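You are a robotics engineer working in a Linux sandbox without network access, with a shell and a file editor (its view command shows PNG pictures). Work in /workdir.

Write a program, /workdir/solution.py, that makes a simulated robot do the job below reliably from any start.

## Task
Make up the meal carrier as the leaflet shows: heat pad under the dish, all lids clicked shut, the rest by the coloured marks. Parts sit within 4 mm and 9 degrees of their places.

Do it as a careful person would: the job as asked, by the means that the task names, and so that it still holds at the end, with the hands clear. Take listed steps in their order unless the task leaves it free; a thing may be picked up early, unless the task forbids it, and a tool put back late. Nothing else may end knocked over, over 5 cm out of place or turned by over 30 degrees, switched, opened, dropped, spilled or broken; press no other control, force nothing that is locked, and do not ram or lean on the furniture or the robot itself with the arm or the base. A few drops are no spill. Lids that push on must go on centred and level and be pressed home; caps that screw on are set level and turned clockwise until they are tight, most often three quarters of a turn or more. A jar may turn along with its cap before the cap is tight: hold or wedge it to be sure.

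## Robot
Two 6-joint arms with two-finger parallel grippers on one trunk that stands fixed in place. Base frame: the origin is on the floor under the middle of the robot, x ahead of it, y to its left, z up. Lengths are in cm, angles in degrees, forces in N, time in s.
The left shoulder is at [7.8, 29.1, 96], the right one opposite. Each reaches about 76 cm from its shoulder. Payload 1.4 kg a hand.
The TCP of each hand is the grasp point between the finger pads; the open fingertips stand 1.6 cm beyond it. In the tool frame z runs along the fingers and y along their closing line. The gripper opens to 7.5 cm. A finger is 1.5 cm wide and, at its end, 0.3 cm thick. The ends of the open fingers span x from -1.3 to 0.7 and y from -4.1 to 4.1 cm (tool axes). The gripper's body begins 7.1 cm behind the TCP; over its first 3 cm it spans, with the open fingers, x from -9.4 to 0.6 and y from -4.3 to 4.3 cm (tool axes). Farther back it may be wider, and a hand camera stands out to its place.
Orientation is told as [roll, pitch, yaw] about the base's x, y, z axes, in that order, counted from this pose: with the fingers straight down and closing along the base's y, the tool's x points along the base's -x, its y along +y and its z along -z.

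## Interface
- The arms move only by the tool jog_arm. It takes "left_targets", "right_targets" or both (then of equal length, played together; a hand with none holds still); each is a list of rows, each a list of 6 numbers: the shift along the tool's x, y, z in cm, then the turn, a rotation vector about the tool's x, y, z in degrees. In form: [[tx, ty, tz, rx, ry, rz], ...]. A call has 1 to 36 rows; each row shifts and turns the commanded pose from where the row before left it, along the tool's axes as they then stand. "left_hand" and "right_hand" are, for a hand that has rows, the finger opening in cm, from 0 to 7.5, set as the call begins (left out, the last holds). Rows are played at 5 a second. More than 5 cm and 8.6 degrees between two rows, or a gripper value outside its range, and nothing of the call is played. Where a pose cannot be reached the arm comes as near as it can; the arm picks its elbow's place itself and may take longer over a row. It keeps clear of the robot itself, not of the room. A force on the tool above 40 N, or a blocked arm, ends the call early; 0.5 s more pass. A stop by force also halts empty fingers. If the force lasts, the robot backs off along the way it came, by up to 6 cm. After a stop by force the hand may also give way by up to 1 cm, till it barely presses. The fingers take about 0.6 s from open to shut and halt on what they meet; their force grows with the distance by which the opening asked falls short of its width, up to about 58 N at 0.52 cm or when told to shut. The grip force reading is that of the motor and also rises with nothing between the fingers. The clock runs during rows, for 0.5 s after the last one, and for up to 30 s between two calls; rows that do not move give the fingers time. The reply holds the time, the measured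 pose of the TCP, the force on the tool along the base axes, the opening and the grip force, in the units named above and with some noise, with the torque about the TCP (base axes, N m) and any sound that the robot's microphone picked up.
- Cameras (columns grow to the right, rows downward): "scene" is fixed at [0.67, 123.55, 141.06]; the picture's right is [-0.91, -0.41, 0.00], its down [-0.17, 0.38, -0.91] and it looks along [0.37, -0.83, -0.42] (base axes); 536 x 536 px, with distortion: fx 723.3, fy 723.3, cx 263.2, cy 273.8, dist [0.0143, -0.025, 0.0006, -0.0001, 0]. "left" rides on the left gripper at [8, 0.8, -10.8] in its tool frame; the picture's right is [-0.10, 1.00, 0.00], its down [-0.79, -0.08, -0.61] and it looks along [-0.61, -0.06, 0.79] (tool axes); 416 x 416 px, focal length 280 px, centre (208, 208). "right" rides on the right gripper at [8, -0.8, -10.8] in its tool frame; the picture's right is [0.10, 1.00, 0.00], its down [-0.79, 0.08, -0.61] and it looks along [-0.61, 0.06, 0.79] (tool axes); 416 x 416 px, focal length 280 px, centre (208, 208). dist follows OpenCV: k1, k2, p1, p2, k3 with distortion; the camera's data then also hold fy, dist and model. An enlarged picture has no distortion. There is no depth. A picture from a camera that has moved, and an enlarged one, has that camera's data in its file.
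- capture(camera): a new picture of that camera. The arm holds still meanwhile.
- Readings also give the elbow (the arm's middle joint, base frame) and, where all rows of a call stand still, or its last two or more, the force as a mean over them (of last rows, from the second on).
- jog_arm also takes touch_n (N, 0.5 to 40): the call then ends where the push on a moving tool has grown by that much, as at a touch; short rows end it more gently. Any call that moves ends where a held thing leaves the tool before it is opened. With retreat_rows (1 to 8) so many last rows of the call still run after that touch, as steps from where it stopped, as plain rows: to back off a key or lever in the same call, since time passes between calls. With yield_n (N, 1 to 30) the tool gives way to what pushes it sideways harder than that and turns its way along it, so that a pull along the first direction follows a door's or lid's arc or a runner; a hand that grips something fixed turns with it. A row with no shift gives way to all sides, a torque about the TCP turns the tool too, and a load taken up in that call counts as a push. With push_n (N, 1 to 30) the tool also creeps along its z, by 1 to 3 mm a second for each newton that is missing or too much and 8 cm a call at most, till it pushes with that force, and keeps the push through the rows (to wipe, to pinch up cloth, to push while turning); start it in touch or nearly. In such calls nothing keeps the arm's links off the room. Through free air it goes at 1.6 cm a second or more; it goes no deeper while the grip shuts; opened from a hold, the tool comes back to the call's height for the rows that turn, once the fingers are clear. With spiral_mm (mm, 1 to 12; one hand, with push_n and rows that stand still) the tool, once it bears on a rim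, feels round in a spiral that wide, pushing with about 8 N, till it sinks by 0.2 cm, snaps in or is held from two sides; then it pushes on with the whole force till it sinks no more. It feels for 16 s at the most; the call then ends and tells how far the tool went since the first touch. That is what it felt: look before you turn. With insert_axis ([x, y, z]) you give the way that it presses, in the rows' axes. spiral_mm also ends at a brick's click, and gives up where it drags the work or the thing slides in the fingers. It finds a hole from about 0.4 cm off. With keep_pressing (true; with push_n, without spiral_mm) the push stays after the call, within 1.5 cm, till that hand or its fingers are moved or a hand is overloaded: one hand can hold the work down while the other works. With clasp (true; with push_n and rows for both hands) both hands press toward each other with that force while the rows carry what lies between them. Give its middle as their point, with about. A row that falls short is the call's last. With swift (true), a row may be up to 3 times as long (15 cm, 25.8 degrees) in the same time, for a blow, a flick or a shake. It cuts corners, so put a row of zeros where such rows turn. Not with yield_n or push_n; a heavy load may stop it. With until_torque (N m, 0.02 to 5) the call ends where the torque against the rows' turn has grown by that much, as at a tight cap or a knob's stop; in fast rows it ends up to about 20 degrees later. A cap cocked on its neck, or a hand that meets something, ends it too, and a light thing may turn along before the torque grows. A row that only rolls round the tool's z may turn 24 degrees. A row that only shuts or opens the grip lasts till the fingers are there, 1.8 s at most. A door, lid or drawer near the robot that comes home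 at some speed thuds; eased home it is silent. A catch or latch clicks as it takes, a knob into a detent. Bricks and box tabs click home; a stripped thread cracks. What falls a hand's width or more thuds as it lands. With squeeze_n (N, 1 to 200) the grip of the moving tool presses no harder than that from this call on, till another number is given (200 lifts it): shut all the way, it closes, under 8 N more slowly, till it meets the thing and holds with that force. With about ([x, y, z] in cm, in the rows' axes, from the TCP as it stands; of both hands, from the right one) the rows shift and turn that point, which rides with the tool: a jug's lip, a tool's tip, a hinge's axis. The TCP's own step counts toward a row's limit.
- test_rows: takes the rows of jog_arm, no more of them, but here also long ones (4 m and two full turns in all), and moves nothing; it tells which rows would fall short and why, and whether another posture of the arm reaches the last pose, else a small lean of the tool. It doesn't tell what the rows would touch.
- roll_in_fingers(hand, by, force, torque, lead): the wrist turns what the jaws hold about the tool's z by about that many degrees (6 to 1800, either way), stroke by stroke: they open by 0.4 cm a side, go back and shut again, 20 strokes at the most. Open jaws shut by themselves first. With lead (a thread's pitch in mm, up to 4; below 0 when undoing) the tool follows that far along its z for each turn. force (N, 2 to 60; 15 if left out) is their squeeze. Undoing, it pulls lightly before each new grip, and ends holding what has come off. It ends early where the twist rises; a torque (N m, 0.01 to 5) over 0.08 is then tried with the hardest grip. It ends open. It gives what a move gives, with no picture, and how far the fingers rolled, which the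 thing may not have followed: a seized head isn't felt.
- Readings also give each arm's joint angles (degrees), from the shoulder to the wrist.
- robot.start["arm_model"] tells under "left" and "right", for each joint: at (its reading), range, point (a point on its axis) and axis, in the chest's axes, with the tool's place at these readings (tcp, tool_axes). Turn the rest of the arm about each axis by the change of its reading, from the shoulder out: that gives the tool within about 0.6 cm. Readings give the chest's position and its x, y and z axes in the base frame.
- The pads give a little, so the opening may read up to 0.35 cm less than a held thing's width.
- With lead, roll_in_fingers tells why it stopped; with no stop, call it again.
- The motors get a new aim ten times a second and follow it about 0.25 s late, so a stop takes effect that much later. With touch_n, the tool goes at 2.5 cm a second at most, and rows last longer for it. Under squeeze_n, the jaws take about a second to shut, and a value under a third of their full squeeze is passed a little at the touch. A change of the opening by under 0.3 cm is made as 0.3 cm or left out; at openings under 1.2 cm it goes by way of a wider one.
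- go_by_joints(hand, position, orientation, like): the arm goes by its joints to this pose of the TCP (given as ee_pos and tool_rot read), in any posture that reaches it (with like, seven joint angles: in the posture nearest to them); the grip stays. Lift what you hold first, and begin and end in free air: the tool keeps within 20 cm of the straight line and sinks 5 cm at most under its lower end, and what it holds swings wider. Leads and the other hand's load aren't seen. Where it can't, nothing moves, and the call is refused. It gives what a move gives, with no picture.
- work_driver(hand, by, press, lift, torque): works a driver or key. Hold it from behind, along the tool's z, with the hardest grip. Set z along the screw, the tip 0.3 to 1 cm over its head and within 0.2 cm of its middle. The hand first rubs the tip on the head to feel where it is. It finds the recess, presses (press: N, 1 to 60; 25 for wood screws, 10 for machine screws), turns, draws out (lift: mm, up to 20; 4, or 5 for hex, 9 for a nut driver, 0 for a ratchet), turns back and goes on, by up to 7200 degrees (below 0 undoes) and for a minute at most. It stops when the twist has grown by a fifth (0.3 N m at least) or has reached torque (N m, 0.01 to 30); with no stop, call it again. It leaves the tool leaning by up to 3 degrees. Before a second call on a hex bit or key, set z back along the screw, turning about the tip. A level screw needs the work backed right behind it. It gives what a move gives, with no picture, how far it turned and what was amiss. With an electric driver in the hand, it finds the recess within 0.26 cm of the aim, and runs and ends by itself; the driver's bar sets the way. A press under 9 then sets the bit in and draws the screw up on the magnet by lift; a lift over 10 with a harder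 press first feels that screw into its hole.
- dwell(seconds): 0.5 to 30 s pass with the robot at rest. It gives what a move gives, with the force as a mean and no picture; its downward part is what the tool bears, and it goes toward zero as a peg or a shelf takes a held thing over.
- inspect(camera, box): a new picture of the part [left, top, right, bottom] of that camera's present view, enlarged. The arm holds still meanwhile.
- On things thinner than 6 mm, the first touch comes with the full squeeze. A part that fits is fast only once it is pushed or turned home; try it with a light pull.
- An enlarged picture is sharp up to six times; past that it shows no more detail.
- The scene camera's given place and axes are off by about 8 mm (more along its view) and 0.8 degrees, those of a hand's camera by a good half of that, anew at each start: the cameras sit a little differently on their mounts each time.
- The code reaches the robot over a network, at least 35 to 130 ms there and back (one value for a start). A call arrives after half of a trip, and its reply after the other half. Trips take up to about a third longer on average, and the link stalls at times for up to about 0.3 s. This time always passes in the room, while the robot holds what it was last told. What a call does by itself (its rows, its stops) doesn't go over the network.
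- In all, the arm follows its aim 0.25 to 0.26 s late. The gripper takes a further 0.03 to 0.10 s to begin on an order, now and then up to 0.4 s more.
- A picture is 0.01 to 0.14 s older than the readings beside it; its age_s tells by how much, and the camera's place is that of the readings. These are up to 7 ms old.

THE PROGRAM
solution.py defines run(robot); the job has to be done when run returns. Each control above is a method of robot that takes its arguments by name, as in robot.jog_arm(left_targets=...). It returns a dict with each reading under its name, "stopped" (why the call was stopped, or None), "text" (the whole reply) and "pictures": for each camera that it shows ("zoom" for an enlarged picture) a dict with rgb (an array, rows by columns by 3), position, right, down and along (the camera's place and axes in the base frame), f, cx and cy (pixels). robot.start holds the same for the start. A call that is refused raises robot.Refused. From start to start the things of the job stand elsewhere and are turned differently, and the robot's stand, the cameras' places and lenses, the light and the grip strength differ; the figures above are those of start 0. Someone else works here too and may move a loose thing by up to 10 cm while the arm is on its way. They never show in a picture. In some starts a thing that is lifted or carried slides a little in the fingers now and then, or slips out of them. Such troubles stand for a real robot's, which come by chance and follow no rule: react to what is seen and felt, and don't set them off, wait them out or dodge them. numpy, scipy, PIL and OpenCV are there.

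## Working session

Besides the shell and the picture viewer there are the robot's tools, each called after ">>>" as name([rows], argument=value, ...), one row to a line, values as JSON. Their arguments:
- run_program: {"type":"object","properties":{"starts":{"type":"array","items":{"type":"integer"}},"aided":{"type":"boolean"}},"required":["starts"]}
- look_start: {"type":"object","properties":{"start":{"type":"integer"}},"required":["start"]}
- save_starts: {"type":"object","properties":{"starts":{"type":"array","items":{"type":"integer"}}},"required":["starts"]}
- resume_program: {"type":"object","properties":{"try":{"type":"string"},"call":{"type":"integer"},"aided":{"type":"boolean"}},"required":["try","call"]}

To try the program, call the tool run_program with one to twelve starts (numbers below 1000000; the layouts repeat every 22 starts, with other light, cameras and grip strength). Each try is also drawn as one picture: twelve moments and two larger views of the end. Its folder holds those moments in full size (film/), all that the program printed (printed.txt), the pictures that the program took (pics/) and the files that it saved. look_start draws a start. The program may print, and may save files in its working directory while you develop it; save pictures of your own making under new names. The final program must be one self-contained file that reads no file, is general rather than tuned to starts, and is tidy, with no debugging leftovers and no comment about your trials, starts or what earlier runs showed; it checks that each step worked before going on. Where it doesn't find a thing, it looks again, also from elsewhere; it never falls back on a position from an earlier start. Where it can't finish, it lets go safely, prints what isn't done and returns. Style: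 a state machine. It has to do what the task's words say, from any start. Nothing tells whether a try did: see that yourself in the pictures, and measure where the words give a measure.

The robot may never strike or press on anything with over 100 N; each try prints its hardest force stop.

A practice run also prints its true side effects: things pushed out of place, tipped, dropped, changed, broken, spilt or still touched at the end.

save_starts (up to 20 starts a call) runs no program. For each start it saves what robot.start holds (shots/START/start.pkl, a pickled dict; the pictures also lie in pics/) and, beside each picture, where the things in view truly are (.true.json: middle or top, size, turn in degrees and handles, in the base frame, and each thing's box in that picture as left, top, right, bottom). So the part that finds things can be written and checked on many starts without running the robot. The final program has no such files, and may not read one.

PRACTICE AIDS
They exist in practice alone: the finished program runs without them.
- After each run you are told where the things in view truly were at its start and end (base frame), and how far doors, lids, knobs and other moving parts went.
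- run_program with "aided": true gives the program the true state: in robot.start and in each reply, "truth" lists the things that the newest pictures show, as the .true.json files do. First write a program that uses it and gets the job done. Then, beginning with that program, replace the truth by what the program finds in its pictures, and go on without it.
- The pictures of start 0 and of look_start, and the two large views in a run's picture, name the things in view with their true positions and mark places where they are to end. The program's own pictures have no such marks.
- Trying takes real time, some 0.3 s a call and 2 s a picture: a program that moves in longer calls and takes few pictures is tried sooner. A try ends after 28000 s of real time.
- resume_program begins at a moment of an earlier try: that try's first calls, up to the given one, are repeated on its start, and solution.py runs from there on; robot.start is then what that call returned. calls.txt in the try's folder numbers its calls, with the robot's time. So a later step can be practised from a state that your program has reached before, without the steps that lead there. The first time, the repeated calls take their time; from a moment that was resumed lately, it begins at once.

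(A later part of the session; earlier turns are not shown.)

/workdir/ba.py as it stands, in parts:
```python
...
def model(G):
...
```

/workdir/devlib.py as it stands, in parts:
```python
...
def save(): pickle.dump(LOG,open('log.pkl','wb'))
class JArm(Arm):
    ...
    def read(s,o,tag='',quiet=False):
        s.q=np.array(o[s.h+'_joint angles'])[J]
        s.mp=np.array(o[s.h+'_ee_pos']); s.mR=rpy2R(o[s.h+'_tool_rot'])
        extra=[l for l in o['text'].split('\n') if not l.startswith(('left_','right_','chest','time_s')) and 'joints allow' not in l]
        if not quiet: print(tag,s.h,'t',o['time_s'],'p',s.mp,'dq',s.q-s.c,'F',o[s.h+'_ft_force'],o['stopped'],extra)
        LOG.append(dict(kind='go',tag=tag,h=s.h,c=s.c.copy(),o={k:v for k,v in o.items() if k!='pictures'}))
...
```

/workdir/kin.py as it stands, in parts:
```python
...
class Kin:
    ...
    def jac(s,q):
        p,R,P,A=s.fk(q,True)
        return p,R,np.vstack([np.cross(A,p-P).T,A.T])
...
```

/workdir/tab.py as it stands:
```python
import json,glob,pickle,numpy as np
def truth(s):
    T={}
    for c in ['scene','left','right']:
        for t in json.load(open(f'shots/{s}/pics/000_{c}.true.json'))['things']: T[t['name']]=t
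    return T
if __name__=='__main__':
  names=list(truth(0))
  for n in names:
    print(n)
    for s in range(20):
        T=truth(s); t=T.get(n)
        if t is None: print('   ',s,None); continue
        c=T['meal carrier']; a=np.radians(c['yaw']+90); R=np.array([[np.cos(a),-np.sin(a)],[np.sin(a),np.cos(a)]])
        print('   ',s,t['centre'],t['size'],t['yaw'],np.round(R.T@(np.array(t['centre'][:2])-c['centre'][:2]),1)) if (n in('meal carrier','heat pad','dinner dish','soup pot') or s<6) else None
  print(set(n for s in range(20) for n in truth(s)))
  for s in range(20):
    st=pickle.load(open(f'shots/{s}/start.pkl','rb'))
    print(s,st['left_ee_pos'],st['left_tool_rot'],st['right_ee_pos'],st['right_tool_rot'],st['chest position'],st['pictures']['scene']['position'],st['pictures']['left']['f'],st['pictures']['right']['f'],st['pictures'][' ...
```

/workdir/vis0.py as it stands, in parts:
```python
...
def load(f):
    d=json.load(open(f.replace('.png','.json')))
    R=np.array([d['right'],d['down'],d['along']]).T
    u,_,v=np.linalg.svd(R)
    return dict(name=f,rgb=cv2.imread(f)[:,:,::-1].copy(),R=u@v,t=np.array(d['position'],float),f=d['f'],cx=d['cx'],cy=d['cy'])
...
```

```bash
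cd /workdir && cat > id2.py <<'E'
from vis0 import *
from kin import *
L=pickle.load(open('runs/005_start6/log.pkl','rb'))
S0=pickle.load(open('shots/6/start.pkl','rb'))
K=Kin(S0,'left')
def qq(o,h='left'):
    q=np.array(o[h+'_joint angles'])[J];p,R,Jm=K.jac(q)
    e=np.array(o[h+'_ee_pos'])-p;A=np.radians(Jm[:3])
    return q+np.linalg.solve(A.T@A/.01**2+np.eye(6)/.03**2,A.T@e/.01**2)
for j in range(6):
    E=[e for e in L if e.get('tag')==f'j{j}']
    c=np.array([e['c'][j] for e in E]);Q=np.array([qq(e['o']) for e in E])
    print(j,'c-q',np.round(c-Q[:,j],2).tolist());print('   step',np.round(np.diff(Q[:,j]),2).tolist());print('   others',Q[-1]-Q[0],np.ptp(Q,axis=0))
for e in L[-12:]:
    if e['kind']=='go': print(e['tag'],e['o']['ee_pos'] if 0 else e['o']['left_ee_pos'],qq(e['o'])-e['c'],e['o']['left_ft_force'],e['o']['left_torque'])
E
python3 id2.py; tail -32 runs/005_start6/printed.txt | cut -c1-250
```

```text
0 c-q [-0.22, -0.13, -0.1, 0.01, 0.13, 0.25, 0.37, 0.37, 0.37, 0.35, 0.31, 0.33, 0.19, 0.05, -0.01, -0.06, -0.15, -0.29, -0.42, -0.38, -0.41, -0.44, -0.21, -0.36, -0.22, -0.28, -0.25, -0.33, -0.2, -0.28, -0.34, -0.26, -0.11, 0.02, 0.09, 0.13, 0.22, 0.35, 0.48, 0.35]
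   step [0.06, 0.12, 0.04, 0.03, 0.03, 0.03, 0.15, 0.15, 0.17, 0.2, 0.13, -0.02, -0.01, -0.09, -0.1, -0.06, -0.01, -0.02, -0.19, -0.12, -0.13, -0.38, -0.0, -0.28, -0.1, -0.17, -0.07, -0.28, -0.07, -0.1, -0.23, 0.0, 0.02, 0.08, 0.11, 0.06, 0.02, 0.01, 0.29]
   others [-0.72  0.68 -1.4  -0.09  0.31 -0.5 ] [2.42 0.71 1.45 0.24 0.31 0.5 ]
1 c-q [1.36, 1.68, 1.54, 1.4, 1.7, 1.76, 1.78, 1.75, 1.47, 1.51, 1.72, 1.8, 1.49, 1.2, 0.97, 0.59, 0.37, 0.01, -0.32, -0.54, -0.85, -1.14, -1.38, -1.74, -1.92, -2.2, -1.88, -2.19, -1.91, -2.09, -1.95, -2.18, -1.54, -1.25, -1.0, -0.66, -0.33, -0.08, 0.25, 0.44]
   step [-0.02, 0.44, 0.44, 0.01, 0.24, 0.28, 0.33, 0.57, 0.27, 0.09, 0.23, 0.01, -0.01, -0.07, 0.08, -0.08, 0.06, 0.03, -0.08, 0.01, -0.01, -0.06, 0.06, -0.12, -0.02, -0.62, 0.02, -0.58, -0.12, -0.45, -0.07, -0.34, 0.01, 0.05, -0.03, -0.03, 0.04, -0.02, 0.11]
   others [ 0.17  0.62  0.2  -0.52  0.11 -0.1 ] [0.18 2.89 0.59 0.64 0.13 0.11]
2 c-q [-0.4, -0.46, -0.37, 0.03, -0.26, -0.28, -0.37, -0.04, -0.27, 0.02, -0.29, -0.2, -0.42, -0.71, -0.88, -1.29, -1.19, -1.29, -1.7, -1.96, -1.67, -1.95, -1.69, -1.3, -1.62, -1.9, -1.96, -1.58, -1.8, -1.85, -1.76, -1.28, -0.98, -0.63, -0.45, -0.4, -0.55, -0.55, -0.65, -0.49]
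   step [0.36, 0.21, -0.11, 0.59, 0.32, 0.39, -0.03, 0.53, 0.01, 0.6, 0.22, -0.08, -0.01, -0.13, 0.11, -0.4, -0.19, 0.1, -0.04, -0.59, -0.02, -0.56, -0.69, 0.01, -0.01, -0.24, -0.68, -0.08, -0.24, -0.4, -0.78, 0.01, -0.05, 0.12, 0.25, 0.46, 0.3, 0.4, 0.14]
   others [ 0.09 -0.   -0.21 -0.11  0.1  -0.  ] [0.11 0.28 4.98 0.17 0.12 0.11]
3 c-q [0.46, 0.78, 0.85, 1.18, 1.56, 1.77, 1.58, 1.9, 1.74, 1.58, 1.78, 1.71, 1.38, 1.09, 0.88, 0.5, 0.2, -0.09, -0.26, -0.65, -0.72, -0.2, -0.52, -0.71, -0.15, -0.43, -0.54, -0.85, -0.52, -0.85, -0.5, -0.81, -0.5, -0.1, 0.2, 0.4, 0.79, 0.86, 1.17, 1.46]
   step [-0.02, 0.23, -0.03, -0.08, 0.09, 0.49, -0.02, 0.47, 0.46, 0.1, 0.37, 0.03, -0.01, -0.09, 0.09, -0.0, -0.02, -0.12, 0.09, -0.23, -0.82, 0.01, -0.11, -0.86, -0.02, -0.18, 0.01, -0.63, 0.03, -0.65, 0.01, -0.01, -0.1, 0.0, 0.1, -0.09, 0.23, -0.02, 0.01]
   others [ 0.    0.02  0.11 -1.3  -0.   -0.1 ] [0.13 0.17 0.3  3.62 0.03 0.11]
4 c-q [0.8, 0.99, 1.3, 1.01, 1.31, 1.01, 1.3, 1.11, 1.39, 1.2, 0.91, 1.2, 0.89, 0.61, 0.4, 0.1, -0.11, -0.41, -0.7, -0.9, -1.09, -1.39, -1.11, -1.39, -1.2, -1.49, -1.21, -1.51, -1.42, -1.18, -1.5, -1.1, -0.81, -0.59, -0.32, -0.1, 0.2, 0.5, 0.68, 0.9]
   step [0.11, -0.01, 0.59, -0.01, 0.6, 0.01, 0.49, 0.02, 0.49, 0.59, 0.01, 0.01, -0.02, -0.08, -0.01, -0.09, -0.01, -0.01, -0.1, -0.11, -0.0, -0.59, -0.01, -0.49, -0.02, -0.58, -0.0, -0.39, -0.53, 0.02, -0.71, 0.01, 0.09, 0.02, 0.08, 0.0, 0.0, 0.12, 0.08]
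   others [-0.    0.08 -0.19  0.82 -0.4  -0.  ] [0.2  0.13 0.21 0.82 3.71 0.01]
5 c-q [0.02, 0.32, 0.52, 0.82, 0.72, 0.92, 0.72, 1.02, 0.82, 1.01, 0.82, 1.12, 0.82, 0.52, 0.22, 0.02, -0.29, -0.58, -0.88, -0.68, -0.88, -0.68, -0.98, -0.78, -1.08, -0.88, -0.78, -0.98, -0.78, -1.08, -0.88, -1.18, -0.88, -0.58, -0.28, -0.09, 0.21, 0.51, 0.82, 0.62]
   step [0.0, 0.1, 0.0, 0.4, 0.1, 0.5, 0.0, 0.5, 0.1, 0.5, 0.0, -0.0, -0.0, 0.0, -0.1, 0.0, -0.0, -0.0, -0.5, -0.1, -0.5, 0.0, -0.49, 0.0, -0.5, -0.4, -0.1, -0.5, -0.0, -0.5, 0.0, 0.0, -0.0, -0.01, 0.11, 0.0, 0.0, -0.01, 0.51]
   others [ 0.03 -0.02  0.02  0.03  0.09 -0.9 ] [0.1  0.09 0.16 0.12 0.13 3.7 ]
rest [43.97, 5.46, 81.36] [-0.31 -2.27 -3.81  8.27 -0.67 -0.72] [0.3, 0.5, -0.1] [0.0, 0.02, -0.01]
more [43.98, 5.48, 81.33] [-0.33 -3.28 -4.3   9.74 -0.66 -0.73] [2.3, -1.9, 3.9] [0.01, 0.14, 0.0]
more [43.94, 5.45, 81.31] [-0.29 -4.35 -4.69 11.19 -0.68 -0.72] [6.0, -3.8, 8.3] [0.07, 0.09, 0.02]
more [43.92, 5.44, 81.19] [-0.25 -7.01 -4.39 13.13 -0.66 -0.63] [5.3, -3.6, 16.5] [0.06, 0.08, 0.05]
up [43.75, 5.61, 85.34] [-0.31  1.81 -6.15  8.66 -0.67 -0.82] [-0.3, 0.0, -4.7] [-0.05, -0.09, -0.03]
down [43.92, 5.48, 84.76] [-0.3   0.43 -7.07 10.16 -0.67 -0.72] [8.4, -5.7, 0.4] [0.05, 0.1, 0.02]
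gbj [47.77, 10.36, 87.12] [-0.39  2.01 -1.58  2.01  0.09  1.51] [9.8, -3.5, 1.1] [-0.11, 0.17, 0.09]
down [48.06, 10.22, 85.25] [-0.31  0.34 -1.23  1.47  0.1   0.71] [5.2, -2.4, 1.3] [0.04, 0.12, 0.1]
up [47.61, 10.45, 85.9] [-0.34  1.83  1.55 -1.18  0.08  0.71] [0.3, 0.4, -3.7] [-0.02, -0.09, 0.06]
t left t 366.8 p [44.06  5.36 81.63] dq [-0.21  2.11 -0.68  0.82 -0.67 -0.72] F [11.1, -6.4, -1.9] None []
touch left t 368.5 p [43.98  5.46 81.36] dq [-0.31 -2.24 -3.78  8.18 -0.67 -0.72] F [0.3, 0.5, 1.7] stopped in row 5 (left hand): the force on the tool changed by as much as was asked; the commanded pose now lies on the row's line, as far along as th
rest left t 369.7 p [43.98  5.46 81.36] dq [-0.31 -2.24 -3.78  8.28 -0.67 -0.72] F [-0.6, 0.4, 0.0] None []
rest left t 370.9 p [43.98  5.46 81.36] dq [-0.31 -2.24 -3.78  8.28 -0.67 -0.72] F [-0.1, -0.5, -0.1] None []
rest left t 372.1 p [43.97  5.46 81.36] dq [-0.31 -2.24 -3.78  8.28 -0.67 -0.72] F [0.3, 0.5, -0.1] None []
more left t 373.4 p [43.98  5.48 81.33] dq [-0.31 -3.23 -4.27  9.76 -0.67 -0.72] F [2.3, -1.9, 3.9] None []
more left t 374.7 p [43.94  5.45 81.31] dq [-0.31 -4.29 -4.65 11.19 -0.67 -0.72] F [6.0, -3.8, 8.3] None []
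more left t 376.0 p [43.92  5.44 81.19] dq [-0.21 -7.05 -4.42 13.12 -0.67 -0.62] F [5.3, -3.6, 16.5] None []
up left t 377.9 p [43.75  5.61 85.34] dq [-0.31  1.82 -6.13  8.67 -0.67 -0.82] F [-0.3, 0.0, -4.7] None []
down left t 379.2 p [43.92  5.48 84.76] dq [-0.31  0.43 -7.1  10.12 -0.67 -0.72] F [8.4, -5.7, 0.4] None []
gbj left t 380.1 p [47.77 10.36 87.12] dq [-0.38  2.02 -1.53  2.05  0.09  1.51] F [9.8, -3.5, 1.1] None []
time_s: 380.1
left_ee_pos: [47.77, 10.36, 87.12]
left_tool_rot: [0.0, -12.6, -18.2]
left_ft_force: [9.8, -3.5, 1.1]
left_torque: [-0.11, 0.17, 0.09]
left_grip_width: 0.0
left_finger_force: 42.2
left_joint angles: [25.1, 43.7, 0.0, 68.2, 55.7, 91.5, 6.8]
left_elbow: [24.31, 21.39, 115.09]
right_ee_pos: [39.88, -24.54, 92.76]
right_tool_rot: [0.8, -8.2, 1.2]
right_ft_force: [-0.1, 0.1, 0.1]
right_torque: [-0.01, 0.02, -0.03]
right_grip_width: 7.5
right_finger_force: 0.1
right_joint angles: [8.3, 18.2, 0.0, 94.5, 59.0, 90.2, 7.1]
right_elbow: [16.1, -28.49, 121.1]
chest position: [0.01, -0.0, 95.99]
chest axes: [[1.0, 0.0, 0.0], [0.0, 1.0, -0.0001], [0.0, 0.0001, 1.0]]
down left t 381.5 p [48.06 10.22 85.25] dq [-0.28  0.31 -1.25  1.47  0.09  0.71] F [5.2, -2.4, 1.3] None []
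up left t 382.9 p [47.61 10.45 85.9 ] dq [-0.38  1.82  1.57 -1.15  0.09  0.71] F [0.3, 0.4, -3.7] None []
```

>>> save_starts(starts=[20,21,22,23,26,44])

```text
shots/20: start.pkl, pics/000_scene.true.json, pics/000_right.true.json, pics/000_left.true.json
shots/21: start.pkl, pics/000_scene.true.json, pics/000_right.true.json, pics/000_left.true.json
shots/22: start.pkl, pics/000_scene.true.json, pics/000_right.true.json, pics/000_left.true.json
shots/23: start.pkl, pics/000_scene.true.json, pics/000_right.true.json, pics/000_left.true.json
shots/26: start.pkl, pics/000_scene.true.json, pics/000_right.true.json, pics/000_left.true.json
shots/44: start.pkl, pics/000_scene.true.json, pics/000_right.true.json, pics/000_left.true.json
```

```bash
cd /workdir && python3 - <<'E'
from PIL import Image, ImageDraw
from tab import truth
import os
S=[s for s in (0,1,2,3,4,5,6,7,8,9,10,11,20,21,22,23,26,44) if os.path.exists(f'shots/{s}')]
W=Image.new('RGB',(6*330,3*330))
for k,s in enumerate(S):
    i=Image.open(f'shots/{s}/pics/000_scene.png').convert('RGB').resize((330,330),Image.LANCZOS);ImageDraw.Draw(i).text((3,3),str(s),fill=(255,255,0));W.paste(i,((k%6)*330,(k//6)*330))
    T=truth(s);print(s,T['meal carrier']['centre'],T['meal carrier']['yaw'],T.get('heat pad',{}).get('centre'),T.get('soup pot',{}).get('centre'),[(n,T[n]['centre'],T[n]['size']) for n in T if 'lid' in n])
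W.save('pics/m.png')
E
```

```text
0 [51.8, 5.4, 77.8] -91.0 [64.5, 34.6, 77.2] [48.9, -27.6, 78.9] []
1 [48.2, 16.0, 77.8] -91.0 [60.3, 43.7, 77.2] [45.4, -17.0, 78.9] []
2 [48.2, 8.9, 77.8] -91.0 [60.3, 36.6, 77.2] [45.4, -24.1, 78.9] []
3 [51.8, 5.4, 77.8] -91.0 [63.8, 33.1, 77.2] [48.9, -27.6, 78.9] []
4 [48.2, 16.0, 77.8] -91.0 [60.3, 43.7, 77.2] [45.4, -17.0, 78.9] []
5 [48.2, 8.9, 77.8] -91.0 [60.3, 36.6, 77.2] [45.4, -24.1, 78.9] []
6 [51.8, 5.4, 77.8] -91.0 [63.8, 33.1, 77.2] [48.9, -27.6, 78.9] []
7 [48.2, 8.9, 77.8] -91.0 [60.3, 36.6, 77.2] [45.4, -24.1, 78.9] []
8 [51.8, 5.4, 77.8] -91.0 [63.8, 33.1, 77.2] [48.9, -27.6, 78.9] []
9 [48.2, 8.9, 77.8] -91.0 [60.3, 36.6, 77.2] [45.4, -24.1, 78.9] []
10 [51.8, 5.4, 77.8] -91.0 [63.8, 33.1, 77.2] [48.9, -27.6, 78.9] []
11 [48.2, 8.9, 77.8] -91.0 [60.3, 36.6, 77.2] [45.4, -24.1, 78.9] []
20 [51.8, 5.4, 77.8] -91.0 [63.8, 33.1, 77.2] [48.9, -27.6, 78.9] []
21 [51.8, 5.4, 77.8] -91.0 [63.8, 33.1, 77.2] [48.9, -27.6, 78.9] []
22 [51.8, 5.4, 77.8] -91.0 [64.5, 34.6, 77.2] [48.9, -27.6, 78.9] []
23 [48.2, 16.0, 77.8] -91.0 [60.3, 43.7, 77.2] [45.4, -17.0, 78.9] []
26 [48.2, 16.0, 77.8] -91.0 [60.3, 43.7, 77.2] [45.4, -17.0, 78.9] []
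44 [51.8, 5.4, 77.8] -91.0 [64.5, 34.6, 77.2] [48.9, -27.6, 78.9] []
```

View /workdir/pics/m.png

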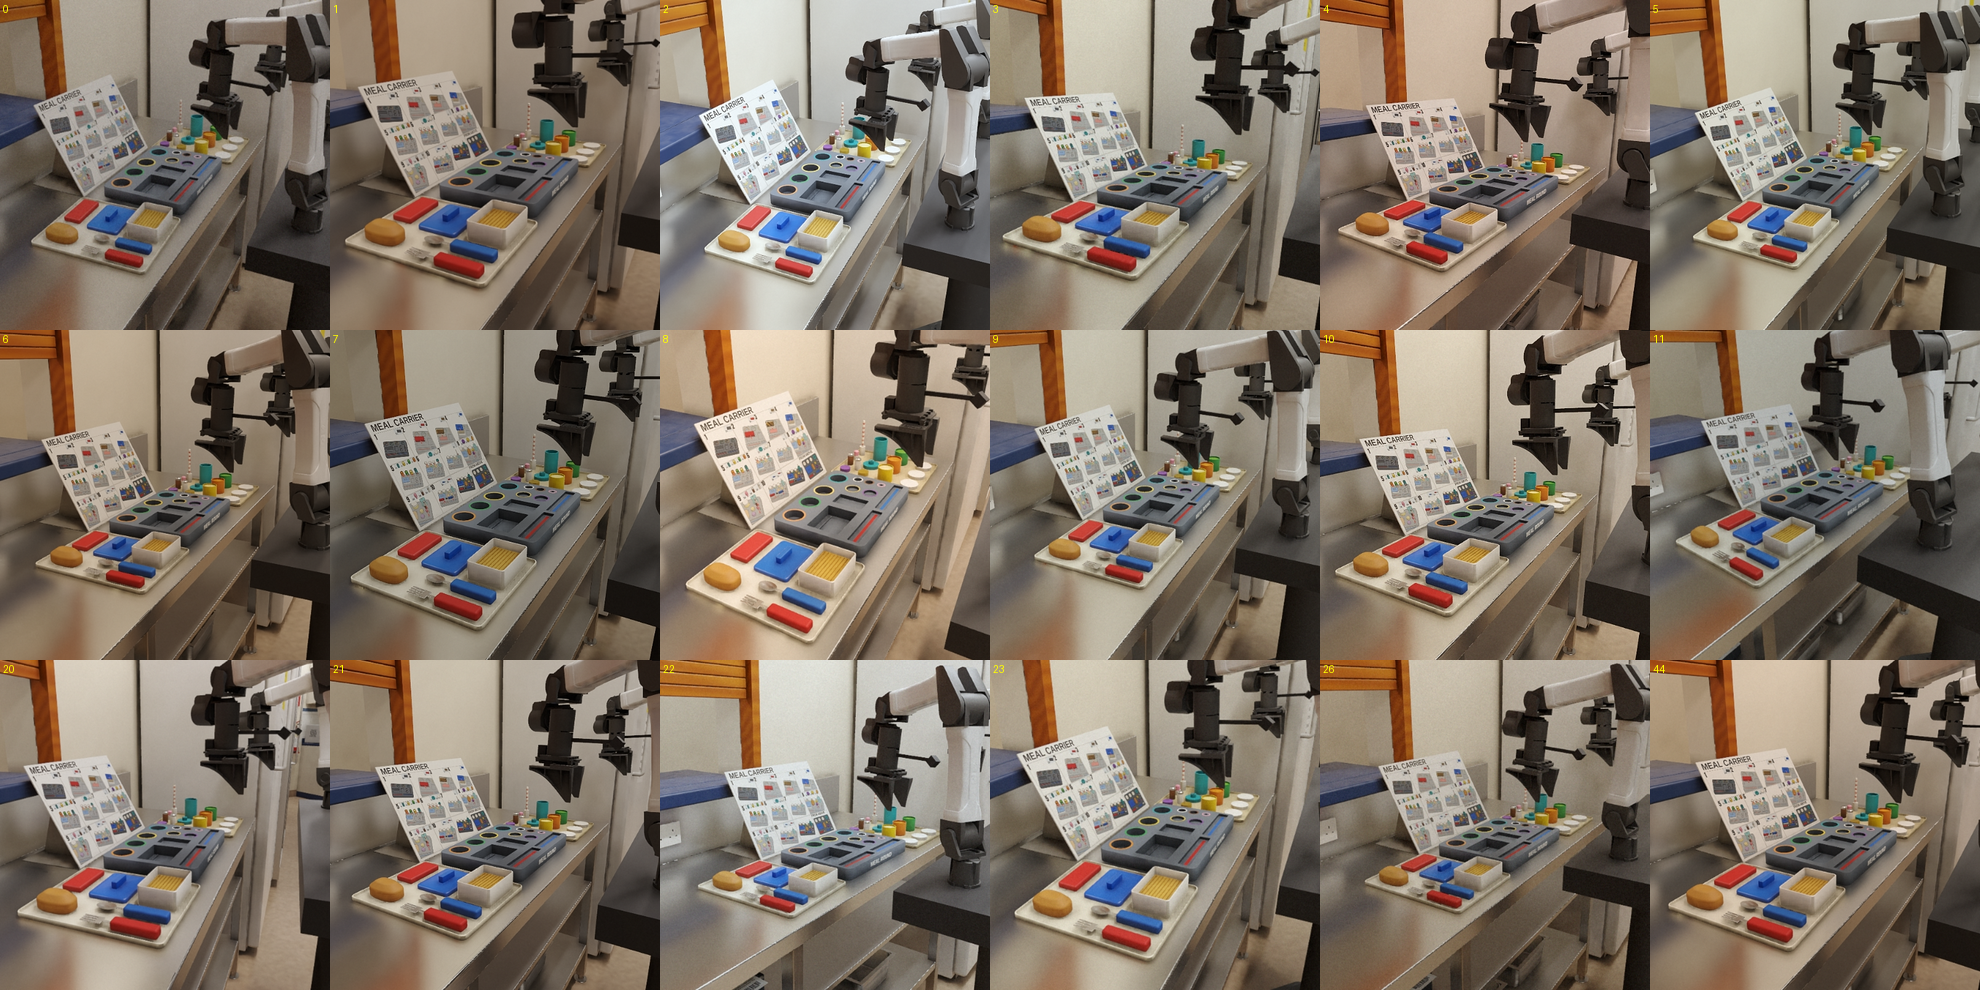

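```bash
mkdir -p /workdir/src && cd /workdir && cat > src/a_head.py <<'E'
"""Makes up the meal carrier as its leaflet shows.

Lengths are in cm and angles in degrees. Poses are 4 x 4 matrices. The world
frame is the carrier's: origin in the middle of its top, x away from the robot,
y to the left, z up.
"""
import math

import cv2
import numpy as np
from scipy.ndimage import gaussian_filter1d
from scipy.spatial.transform import Rotation


# ---------------------------------------------------------------- poses

def shift(x=0.0, y=0.0, z=0.0):
    pose = np.eye(4)
    pose[:3, 3] = x, y, z
    return pose


def turn(axis, degrees):
    i, j = {"x": (1, 2), "y": (2, 0), "z": (0, 1)}[axis]
    cos, sin = math.cos(math.radians(degrees)), math.sin(math.radians(degrees))
    pose = np.eye(4)
    pose[i, i], pose[i, j], pose[j, i], pose[j, j] = cos, -sin, sin, cos
    return pose


def inverse(pose):
    result = np.eye(4)
    result[:3, :3] = pose[:3, :3].T
    result[:3, 3] = -pose[:3, :3].T @ pose[:3, 3]
    return result


def apply(pose, points):
    return np.asarray(points, float) @ pose[:3, :3].T + pose[:3, 3]


def nudged(pose, step):
    """The pose shifted by step[:3] and turned about its own origin by step[3:], in outer axes."""
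    result = pose.copy()
    result[:3, :3] = cv2.Rodrigues(np.radians(np.asarray(step[3:], float)))[0] @ pose[:3, :3]
    result[:3, 3] += step[:3]
    return result


def difference(goal, pose):
    """The step for which nudged(pose, step) is the goal."""
    rotation = Rotation.from_matrix(goal[:3, :3] @ pose[:3, :3].T)
    return np.r_[goal[:3, 3] - pose[:3, 3], rotation.as_rotvec(degrees=True)]


def yaw_of(pose):
    return math.degrees(math.atan2(pose[1, 0], pose[0, 0]))


def lean_of(pose):
    return math.degrees(math.acos(min(1.0, pose[2, 2])))


def upright(pose, height):
    return shift(pose[0, 3], pose[1, 3], height) @ turn("z", yaw_of(pose))


FINGERS_DOWN = turn("y", 180)

E
cat > src/d_kin.py <<'E'

# ---------------------------------------------------------------- the arms

class Kinematics:
    """One arm in the robot's base frame.

    Its six angles are azimuth, shoulder, elbow, wrist pitch, wrist yaw and roll,
    counted alike for the left and the right arm.
    """
    MOVING = [0, 1, 3, 4, 5, 6]
    ZERO = np.array([0, 0, 0, 0, 90.0, 0])

    def __init__(self, model, chest):
        point = np.array(model["point"])[self.MOVING] + chest
        axis = np.array(model["axis"])[self.MOVING]
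        side = np.sign(axis[0, 2])
        self.sign = np.array([side, 1, 1, 1, -side, side])
        self.low, self.high = np.sort([self.angles(r) for r in np.transpose(model["range"])], axis=0)
        self.shoulder = shift(point[0, 0], point[0, 1], point[1, 2])
        self.offset = np.linalg.norm((point[1] - point[0])[:2])
        self.upper = np.linalg.norm(point[2] - point[1])
        self.fore = np.linalg.norm(point[3] - point[2])
        bend = math.acos((point[2] - point[1]) @ (point[3] - point[2]) / self.upper / self.fore)
        self.straight = self.angles(model["at"])[2] - math.degrees(bend)
        wrist = point[4] - axis[4] * ((point[4] - point[3]) @ axis[4])
        self.link = np.linalg.norm(wrist - point[3])
        self.tool = np.array(model["tool_axes"]) @ (np.array(model["tcp"]) + chest - wrist)

    def angles(self, reading):
        return self.sign * (np.array(reading)[self.MOVING] - self.ZERO)

    def forward(self, q):
        upper, fore = math.radians(q[1]), math.radians(q[1] + q[2] - self.straight)
        reach = self.offset + self.upper * math.sin(upper) + self.fore * math.sin(fore)
        height = self.upper * math.cos(upper) + self.fore * math.cos(fore)
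        return (self.shoulder @ turn("z", q[0]) @ shift(reach, 0, height) @ turn("y", q[1] + q[2] + q[3] - 180)
                @ shift(z=-self.link) @ turn("x", q[4]) @ FINGERS_DOWN @ turn("z", q[5]) @ shift(*self.tool))

    def backward(self, pose):
        """The angles for a pose of the TCP; a pose that is too far gives a straight elbow."""
        wrist = apply(pose, -self.tool) - self.shoulder[:3, 3]
        azimuth = math.degrees(math.atan2(wrist[1], wrist[0]))
        m = turn("z", -azimuth) @ pose @ FINGERS_DOWN
        pitch, yaw = math.atan2(m[0, 2], m[2, 2]), -math.asin(np.clip(m[1, 2], -1, 1))
        roll = -math.atan2(m[1, 0], m[1, 1])
        reach = math.hypot(wrist[0], wrist[1]) - self.offset + self.link * math.sin(pitch)
        height = wrist[2] + self.link * math.cos(pitch)
        cos = (reach ** 2 + height ** 2 - self.upper ** 2 - self.fore ** 2) / (2 * self.upper * self.fore)
        bend = math.acos(np.clip(cos, -1, 1))
        upper = math.atan2(reach, height) - math.atan2(self.fore * math.sin(bend), self.upper + self.fore * math.cos(bend))
        shoulder, elbow = math.degrees(upper), math.degrees(bend) + self.straight
        return np.array([azimuth, shoulder, elbow, 180 + math.degrees(pitch) - shoulder - elbow,
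                         math.degrees(yaw), math.degrees(roll)])

    def margin(self, q):
        """How far the nearest joint is from its end, or the elbow from being straight."""
        return min(np.min(q - self.low), np.min(self.high - q), q[2] - self.straight - 6)


def slopes(function, values):
    """How the pose that the function gives changes with each of its values."""
    pose = function(values)
    columns = []
    for step in np.eye(len(values)) * 1e-3:
        moved = function(values + step)
        spin = moved[:3, :3] @ pose[:3, :3].T
        columns.append(np.r_[moved[:3, 3] - pose[:3, 3], np.degrees([spin[2, 1], spin[0, 2], spin[1, 0]])])
    return np.transpose(columns) * 1e3


def read_pose(reply, hand):
    roll, pitch, yaw = reply[hand + "_tool_rot"]
    return shift(*reply[hand + "_ee_pos"]) @ turn("z", yaw) @ turn("y", pitch) @ turn("x", roll) @ FINGERS_DOWN

E
cat > t2.py <<'E'
import pickle
exec(open('src/a_head.py').read());exec(open('src/d_kin.py').read())
np.set_printoptions(precision=3,suppress=True,linewidth=200)
L=pickle.load(open('runs/005_start6/log.pkl','rb'));S0=pickle.load(open('shots/6/start.pkl','rb'))
for h in('left','right'):
    K=Kinematics(S0['arm_model'][h],np.array(S0['chest position']));print(vars(K))
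    E=[];B=[]
    for e in L:
        if e['kind']=='go' and e['h']==h and e.get('tag')=='r':
            o=e['o'];q=K.angles(o[h+'_joint angles']);E.append(difference(read_pose(o,h),K.forward(q)));B.append(K.backward(K.forward(q))-q)
    print(np.mean(E,0),np.std(E,0),np.abs(B).max())
for h in('left','right'):
  M=[]
  for s in range(24):
    S=pickle.load(open(f'shots/{s}/start.pkl','rb'));p=S['pictures'][h];C=np.eye(4);C[:3,:3]=np.c_[p['right'],p['down'],p['along']];C[:3,3]=p['position']
    M.append((inverse(read_pose(S,h))@C)[:3].ravel())
  print(np.mean(M,0).reshape(3,4),np.std(M,0).reshape(3,4))
E
python3 t2.py
```

```text
{'sign': array([-1.,  1.,  1.,  1.,  1., -1.]), 'low': array([-173.,  -88.,    2.,  -88.,  -88., -118.]), 'high': array([148., 118., 175.,  88.,  88., 118.]), 'shoulder': array([[ 1.  ,  0.  ,  0.  ,  6.01],
       [ 0.  ,  1.  ,  0.  , 29.99],
       [ 0.  ,  0.  ,  1.  , 95.99],
       [ 0.  ,  0.  ,  0.  ,  1.  ]]), 'offset': np.float64(1.9991248085099642), 'upper': np.float64(26.39897535890361), 'fore': np.float64(25.22632355298726), 'straight': np.float64(13.770985510347614), 'link': np.float64(7.4031822344449605), 'tool': array([ 4.403, -0.   , 16.633])}
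[-0.014  0.017  0.015 -0.     0.014  0.033] [0.021 0.024 0.028 0.044 0.048 0.039] 1.1368683772161603e-13
{'sign': array([ 1.,  1.,  1.,  1., -1.,  1.]), 'low': array([-148.,  -88.,    2.,  -88.,  -88., -118.]), 'high': array([173., 118., 175.,  88.,  88., 118.]), 'shoulder': array([[  1.  ,   0.  ,   0.  ,   6.01],
       [  0.  ,   1.  ,   0.  , -30.01],
       [  0.  ,   0.  ,   1.  ,  95.99],
       [  0.  ,   0.  ,   0.  ,   1.  ]]), 'offset': np.float64(1.998224211643929), 'upper': np.float64(26.397183561887804), 'fore': np.float64(25.225386022814394), 'straight': np.float64(13.764876930165357), 'link': np.float64(7.397474753398767), 'tool': array([ 4.397, -0.004, 16.636])}
[-0.008  0.013  0.019  0.019  0.017  0.004] [0.019 0.028 0.032 0.05  0.059 0.034] 1.7053025658242404e-13
[[ -0.097  -0.787  -0.609   7.988]
 [  0.995  -0.077  -0.06    0.794]
 [  0.     -0.612   0.791 -10.845]] [[0.001 0.001 0.001 0.033]
 [0.    0.001 0.001 0.028]
 [0.001 0.001 0.001 0.019]]
[[  0.098  -0.787  -0.609   7.984]
 [  0.995   0.077   0.06   -0.785]
 [ -0.     -0.612   0.791 -10.659]] [[0.001 0.001 0.001 0.025]
 [0.    0.001 0.001 0.021]
 [0.001 0.001 0.001 0.024]]
```

```bash
cd /workdir && cat > src/e_joints.py <<'E'

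class Joints:
    """Drives one arm by its joint angles and makes up for their friction."""
    PLAY = np.array([0.45, 0.02, 0.06, 0.06, 0.17, 0.09])

    def __init__(self, robot, hand):
        self.robot, self.hand = robot, hand
        self.kin = Kinematics(robot.start["arm_model"][hand], np.array(robot.start["chest position"]))
        self.lag = {1: np.array([0.35, 1.8, 0.3, 1.5, 1.15, 0.9]),
                    -1: np.array([-0.35, -1.7, -1.7, -0.8, -1.15, -0.9])}
        self.heard = ""
        self.command = self.kin.backward(read_pose(robot.start, hand))
        self.take(robot.start)

    def take(self, reply):
        """Keeps the readings of a reply; the TCP's place refines the rounded joint angles."""
        q = self.kin.angles(reply[self.hand + "_joint angles"])
        weight = np.array([100, 100, 100, 25, 25, 25])
        a = slopes(self.kin.forward, q) * weight[:, None]
        miss = difference(read_pose(reply, self.hand), self.kin.forward(q)) * weight
        self.motors = q + np.linalg.solve(a.T @ a + np.eye(6) * 1000, a.T @ miss)
        self.effort = np.clip(self.command - self.motors, self.lag[-1], self.lag[1])
        self.q = self.motors - self.PLAY * self.effort
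        self.width = reply[self.hand + "_grip_width"]
        self.force = np.array(reply[self.hand + "_ft_force"])

    def play(self, commands, rest=2, grip=None, **options):
        """Plays the commanded joint angles, one a row, or more rows where the step is too long."""
        rows, pose, last = [], self.kin.forward(self.command), self.command
        for command in commands:
            step = difference(self.kin.forward(command), pose)
            count = int(max(np.linalg.norm(step[:3]) / 4.5, np.linalg.norm(step[3:]) / 7.8)) + 1
            for q in np.linspace(last, command, count + 1)[1:]:
                goal = self.kin.forward(q)
                rows.append((difference(inverse(pose) @ goal, np.eye(4)).tolist(), q))
                pose = goal
            last = command
        rows += [([0.0] * 6, last)] * rest
        if grip is not None:
            options[self.hand + "_hand"] = float(np.clip(grip, 0, 7.5))
        for first in range(0, len(rows), 36):
            batch = rows[first:first + 36]
            reply = self.robot.jog_arm(**{self.hand + "_targets": [row for row, _ in batch]}, **options)
            self.command = batch[-1][1]
            self.take(reply)
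            self.heard += reply["text"]
            if reply["stopped"]:
                break
        return reply

    def follow(self, path, **options):
        """Moves the links through the joint angles of the path; each motor leads by its friction."""
        commands, way, last = [], np.zeros(6), self.q
        lead = self.command - self.q
        run = np.zeros(6)
        for q in path:
            step = q - last
            turned = (np.abs(step) > 0.02) & (np.sign(step) != way)
            if turned.any():
                way = np.where(turned, np.sign(step), way)
                run[turned] = 0
                lag = np.where(way > 0, self.lag[1], self.lag[-1]) * (1 + self.PLAY)
                lead = np.where(turned, lag, lead)
                if not commands:
                    commands.append(last + lead)
            commands.append(q + lead)
            run += np.abs(step)
            last = q
        reply = self.play(commands, **options)
        self.way, self.run = way, run
        return reply

    def learn(self):
        """After a move through free air: notes the friction of the joints that were sliding."""
        for sign, lag in self.lag.items():
            sliding = (self.way == sign) & (self.run > 0.75)
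            lag[sliding] += 0.7 * np.clip(self.command - self.motors - lag, -0.8, 0.8)[sliding]

E
cat > solution.py <<'E'
import pickle
for f in ('a_head','d_kin','e_joints'): exec(open(f'/workdir/src/{f}.py').read())
np.set_printoptions(precision=2,suppress=True,linewidth=200)
def P(x,y,z,yaw,tilt): return shift(x,y,z)@turn('z',yaw)@turn('y',-tilt)@FINGERS_DOWN
def goto(A,T,n=None,tag='',**k):
    g=A.kin.backward(T)
    if A.kin.margin(g)<0: print('skip',g);return
    if n is None:
        d=difference(T,A.kin.forward(A.q));n=int(max(np.linalg.norm(d[:3])/2.5,np.linalg.norm(d[3:])/6))+2
    A.follow(np.linspace(A.q,g,n+1)[1:],**k);A.learn()
    if tag is not None: print(tag,'err',difference(A.kin.forward(A.q),T),'dq',A.q-g,'run',A.way*A.run)
def run(robot):
    L=Joints(robot,'left');R=Joints(robot,'right')
    rng=np.random.default_rng(0)
    for T in [P(50,12,88,-20,15),P(58,15,88,-15,28),P(45,20,88,-90,0)]:
        goto(L,shift(z=3)@T,tag='far')
        for i in range(3):
            goto(L,T,tag='down');goto(L,shift(z=3)@T,tag='up')
        goto(L,T,tag='down',rest=5)
        q0=L.q.copy();L.play([L.motors+(L.lag[1]+L.lag[-1])/2]);print('centre',L.q-q0)
        for back,n,rest in((1.0,1,2),(1.5,2,4),(1.0,4,2)):
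          E=[]
          for i in range(6):
            g=L.q.copy();g[3:5]=q0[3:5]+rng.uniform(-.3,.3,2);b=g.copy();b[3:5]-=back
            L.follow([b,b,b]+list(np.linspace(b,g,n+1)[1:]),rest=rest);L.learn();E.append(L.q-g)
          print('stroke',back,n,rest);print(np.array(E).T)
        for i in range(4):
            g=L.q.copy();g[1]+=.6;L.follow([g],rest=2);print('j2',L.q-g)
    goto(L,P(36,42,98,0,0))
    cam=np.array(robot.start['pictures']['scene']['position']);sp=robot.start['pictures']['scene']
    def zoom():
        p=L.kin.forward(L.q)@shift(-2,0,-7);d=p[:3,3]-cam;u=sp['cx']+sp['f']*(d@sp['right'])/(d@sp['along']);v=sp['cy']+sp['f']*(d@sp['down'])/(d@sp['along'])
        w=sp['f']*14/(d@sp['along']);o=robot.inspect(camera='scene',box=[int(u-w),int(v-w),int(u+w),int(v+w)]);LOG.append((L.q.copy(),L.kin.forward(L.q),o))
    LOG=[]
    p=np.array([44,30,95.]);d=p+[0,0,7]-cam;az=np.degrees(np.arctan2(d[1],d[0]));el=np.degrees(np.arctan2(-d[2],np.hypot(*d[:2])));print(az,el)
    goto(L,P(*p,az,el));zoom()
    L.play([],rest=4,grip=0);zoom()
    goto(L,shift(*p)@turn('z',az)@turn('y',-el)@turn('z',90)@FINGERS_DOWN,grip=7.5)
    goto(L,shift(*p)@turn('z',az)@turn('y',el)@turn('z',90)@FINGERS_DOWN,grip=7.5);zoom()
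    goto(L,shift(*p)@turn('z',az)@turn('y',el)@FINGERS_DOWN,grip=7.5);zoom()
    L.play([],rest=4,grip=0);zoom()
    goto(L,P(50,44,90,0,10))
    goto(R,P(45,-25,95,0,15))
    for A in (L,R):
      for w in (7.5,5,2.5,1.2,0):
        A.play([],rest=5,grip=w);o=robot.capture(camera=A.hand);LOG.append((A.q.copy(),A.kin.forward(A.q),o));print(A.hand,w,A.width)
    pickle.dump(LOG,open('log.pkl','wb'))
E
```

```text
(no output)
```

>>> run_program(starts=[3])

```text
start 3: the program ran to its end; ended at 249 s after 127 calls; force stops 0; side effects: none; picture: runs/007_start3/film.png
truly, at the start (base frame, cm): meal carrier middle [51.8, 5.4, 77.8], turned -91.0 degrees; heat pad middle [63.8, 33.1, 77.2], turned -91.0 degrees; dinner dish middle [43.1, 33.5, 78.7], turned -91.0 degrees; finger roll middle [62.3, 45.5, 78.4], turned -91.0 degrees; easy grip fork middle [46.8, 48.2, 77.4], turned -1.0 degrees; easy grip spoon middle [46.7, 43.0, 77.4], turned -1.0 degrees; soup pot middle [48.9, -27.6, 78.9], turned -91.0 degrees; pea pot middle [48.8, -35.9, 78.9], turned -91.0 degrees; custard pot middle [49.0, -19.3, 78.9], turned -91.0 degrees; feeding cup middle [57.1, -36.0, 80.4], turned -91.0 degrees; drinking straw middle [64.5, -36.8, 83.1], turned -91.0 degrees; butter portion middle [56.5, -18.7, 77.3], turned -91.0 degrees; jam portion middle [63.3, -18.8, 77.3], turned -91.0 degrees; little salt pot middle [60.4, -23.0, 78.6], turned -91.0 degrees; little pepper pot middle [64.6, -26.0, 78.6], turned -91.0 degrees; diet peg middle [64.6, -31.3, 78.3], turned -91.0 degrees
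truly, at the end (base frame, cm): meal carrier middle [51.8, 5.4, 77.8], turned -91.0 degrees; heat pad middle [63.8, 33.1, 77.2], turned -91.0 degrees; dinner dish middle [43.1, 33.5, 78.7], turned -91.0 degrees; finger roll middle [62.3, 45.5, 78.4], turned -91.0 degrees; easy grip fork middle [46.8, 48.2, 77.4], turned -1.0 degrees; easy grip spoon middle [46.7, 43.0, 77.4], turned -1.0 degrees; soup pot middle [48.9, -27.6, 78.9], turned -91.0 degrees; pea pot middle [48.8, -35.9, 78.9], turned -91.0 degrees; custard pot middle [49.0, -19.3, 78.9], turned -91.0 degrees; feeding cup middle [57.1, -36.0, 80.4], turned -91.0 degrees; drinking straw middle [64.5, -36.8, 83.1], turned -91.0 degrees; butter portion middle [56.5, -18.7, 77.3], turned -91.0 degrees; jam portion middle [63.3, -18.8, 77.3], turned -91.0 degrees; little salt pot middle [60.4, -23.0, 78.6], turned -91.0 degrees; little pepper pot middle [64.6, -26.0, 78.6], turned -91.0 degrees; diet peg middle [64.6, -31.3, 78.3], turned -91.0 degrees
2 -0.32  0.1  -0.07 -0.18  0.38] run [ 0.07 -1.72 -4.98  6.27 -0.12  0.  ]
down err [-0.12  0.01 -0.04  0.02  0.23  0.04] dq [-0.02 -0.02  0.13  0.11 -0.06 -0.05] run [ 0.    1.55  4.86 -6.12  0.18 -0.38]
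up err [ 0.    0.1  -0.05  0.06  0.13  0.41] dq [ 0.14  0.16 -0.13  0.11  0.01 -0.27] run [ 0.   -1.21 -5.09  6.08  0.06  0.  ]
down err [-0.02  0.09 -0.07  0.15 -0.05 -0.05] dq [ 0.05 -0.07  0.29 -0.22  0.15  0.1 ] run [-0.14  1.08  5.09 -6.3   0.    0.27]
centre [-0.12 -0.01 -0.02 -0.02  0.09 -0.02]
stroke 1.0 1 2
[[-0.    0.19 -0.14 -0.03  0.08 -0.09]
 [-0.02  0.02 -0.04  0.02 -0.02  0.01]
 [-0.   -0.03  0.01  0.01 -0.04  0.02]
 [-0.33  0.3   0.18 -0.43  0.36 -0.11]
 [ 0.09 -0.39  0.26  0.09 -0.09  0.2 ]
 [-0.    0.08 -0.11  0.04 -0.02 -0.03]]
stroke 1.5 2 4
[[ 0.06 -0.07  0.06  0.01 -0.01 -0.02]
 [-0.02  0.04 -0.02 -0.02  0.02 -0.02]
 [ 0.03 -0.11  0.01 -0.02 -0.01 -0.01]
 [-0.21  0.22  0.3   0.21 -0.08  0.07]
 [-0.25  0.18 -0.05  0.12 -0.14 -0.03]
 [ 0.01 -0.02  0.02  0.    0.   -0.  ]]
stroke 1.0 4 2
[[-0.04 -0.08  0.06  0.09 -0.17 -0.01]
 [ 0.03 -0.01  0.    0.01 -0.02  0.  ]
 [ 0.   -0.06 -0.02 -0.03  0.05 -0.02]
 [-0.35 -0.07 -0.25  0.12  0.12  0.08]
 [ 0.06  0.18 -0.08 -0.19  0.21  0.  ]
 [-0.01  0.01  0.02 -0.01 -0.01  0.  ]]
j2 [0.03 0.31 0.04 0.02 0.15 0.  ]
j2 [ 0.08  0.36 -0.05  0.07 -0.02  0.02]
j2 [-0.    0.45  0.05  0.04  0.02 -0.01]
j2 [-0.1   0.16  0.05 -0.04  0.07  0.  ]
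 err [ 0.09 -0.05 -0.01 -0.1  -0.17  0.13] dq [-0.04  0.06 -0.09 -0.1  -0.15 -0.17] run [ 39.67 -17.66  -2.06  16.09  -0.64 -50.56]
-64.00495133924619 6.186349375534905
 err [ 0.05 -0.13 -0.41 -0.24  0.46 -0.17] dq [-0.07  0.6   0.05 -0.19 -0.27  0.09] run [-22.59   5.47  -1.74  -6.65  -5.24  41.41]
 err [ 0.03 -0.18 -0.11 -0.05  0.22 -0.2 ] dq [-0.26  0.3  -0.19  0.11 -0.03 -0.06] run [  8.36   4.93  -7.16   2.74   0.   -81.82]
 err [ 0.05 -0.11  0.13  0.03 -0.15  0.1 ] dq [-0.14 -0.01 -0.3   0.18  0.01 -0.25] run [-4.23  5.28 -8.67  8.08 11.38 -4.44]
 err [ 0.19 -0.02  0.13 -0.02 -0.13  0.45] dq [ 0.05  0.48 -1.07  0.49 -0.03 -0.4 ] run [-8.03 -4.32  8.32 -3.1  -0.45 82.05]
 err [-0.33  0.35  0.09  0.2   0.19  0.64] dq [ 0.46 -0.48  0.65 -0.06  0.27 -0.14] run [ 24.84  13.28 -12.87 -13.43  -7.96 -39.25]
 err [ 0.19  0.23 -0.1  -0.5  -0.06  0.19] dq [ 0.51  0.53 -0.53  0.01 -0.57  0.18] run [ 37.11  16.94 -14.87 -18.14  -1.34  35.98]
left 7.5 7.51
left 5 4.99
left 2.5 2.49
left 1.2 1.19
left 0 0.0
right 7.5 7.51
right 5 4.99
right 2.5 2.49
right 1.2 1.19
right 0 0.0
```

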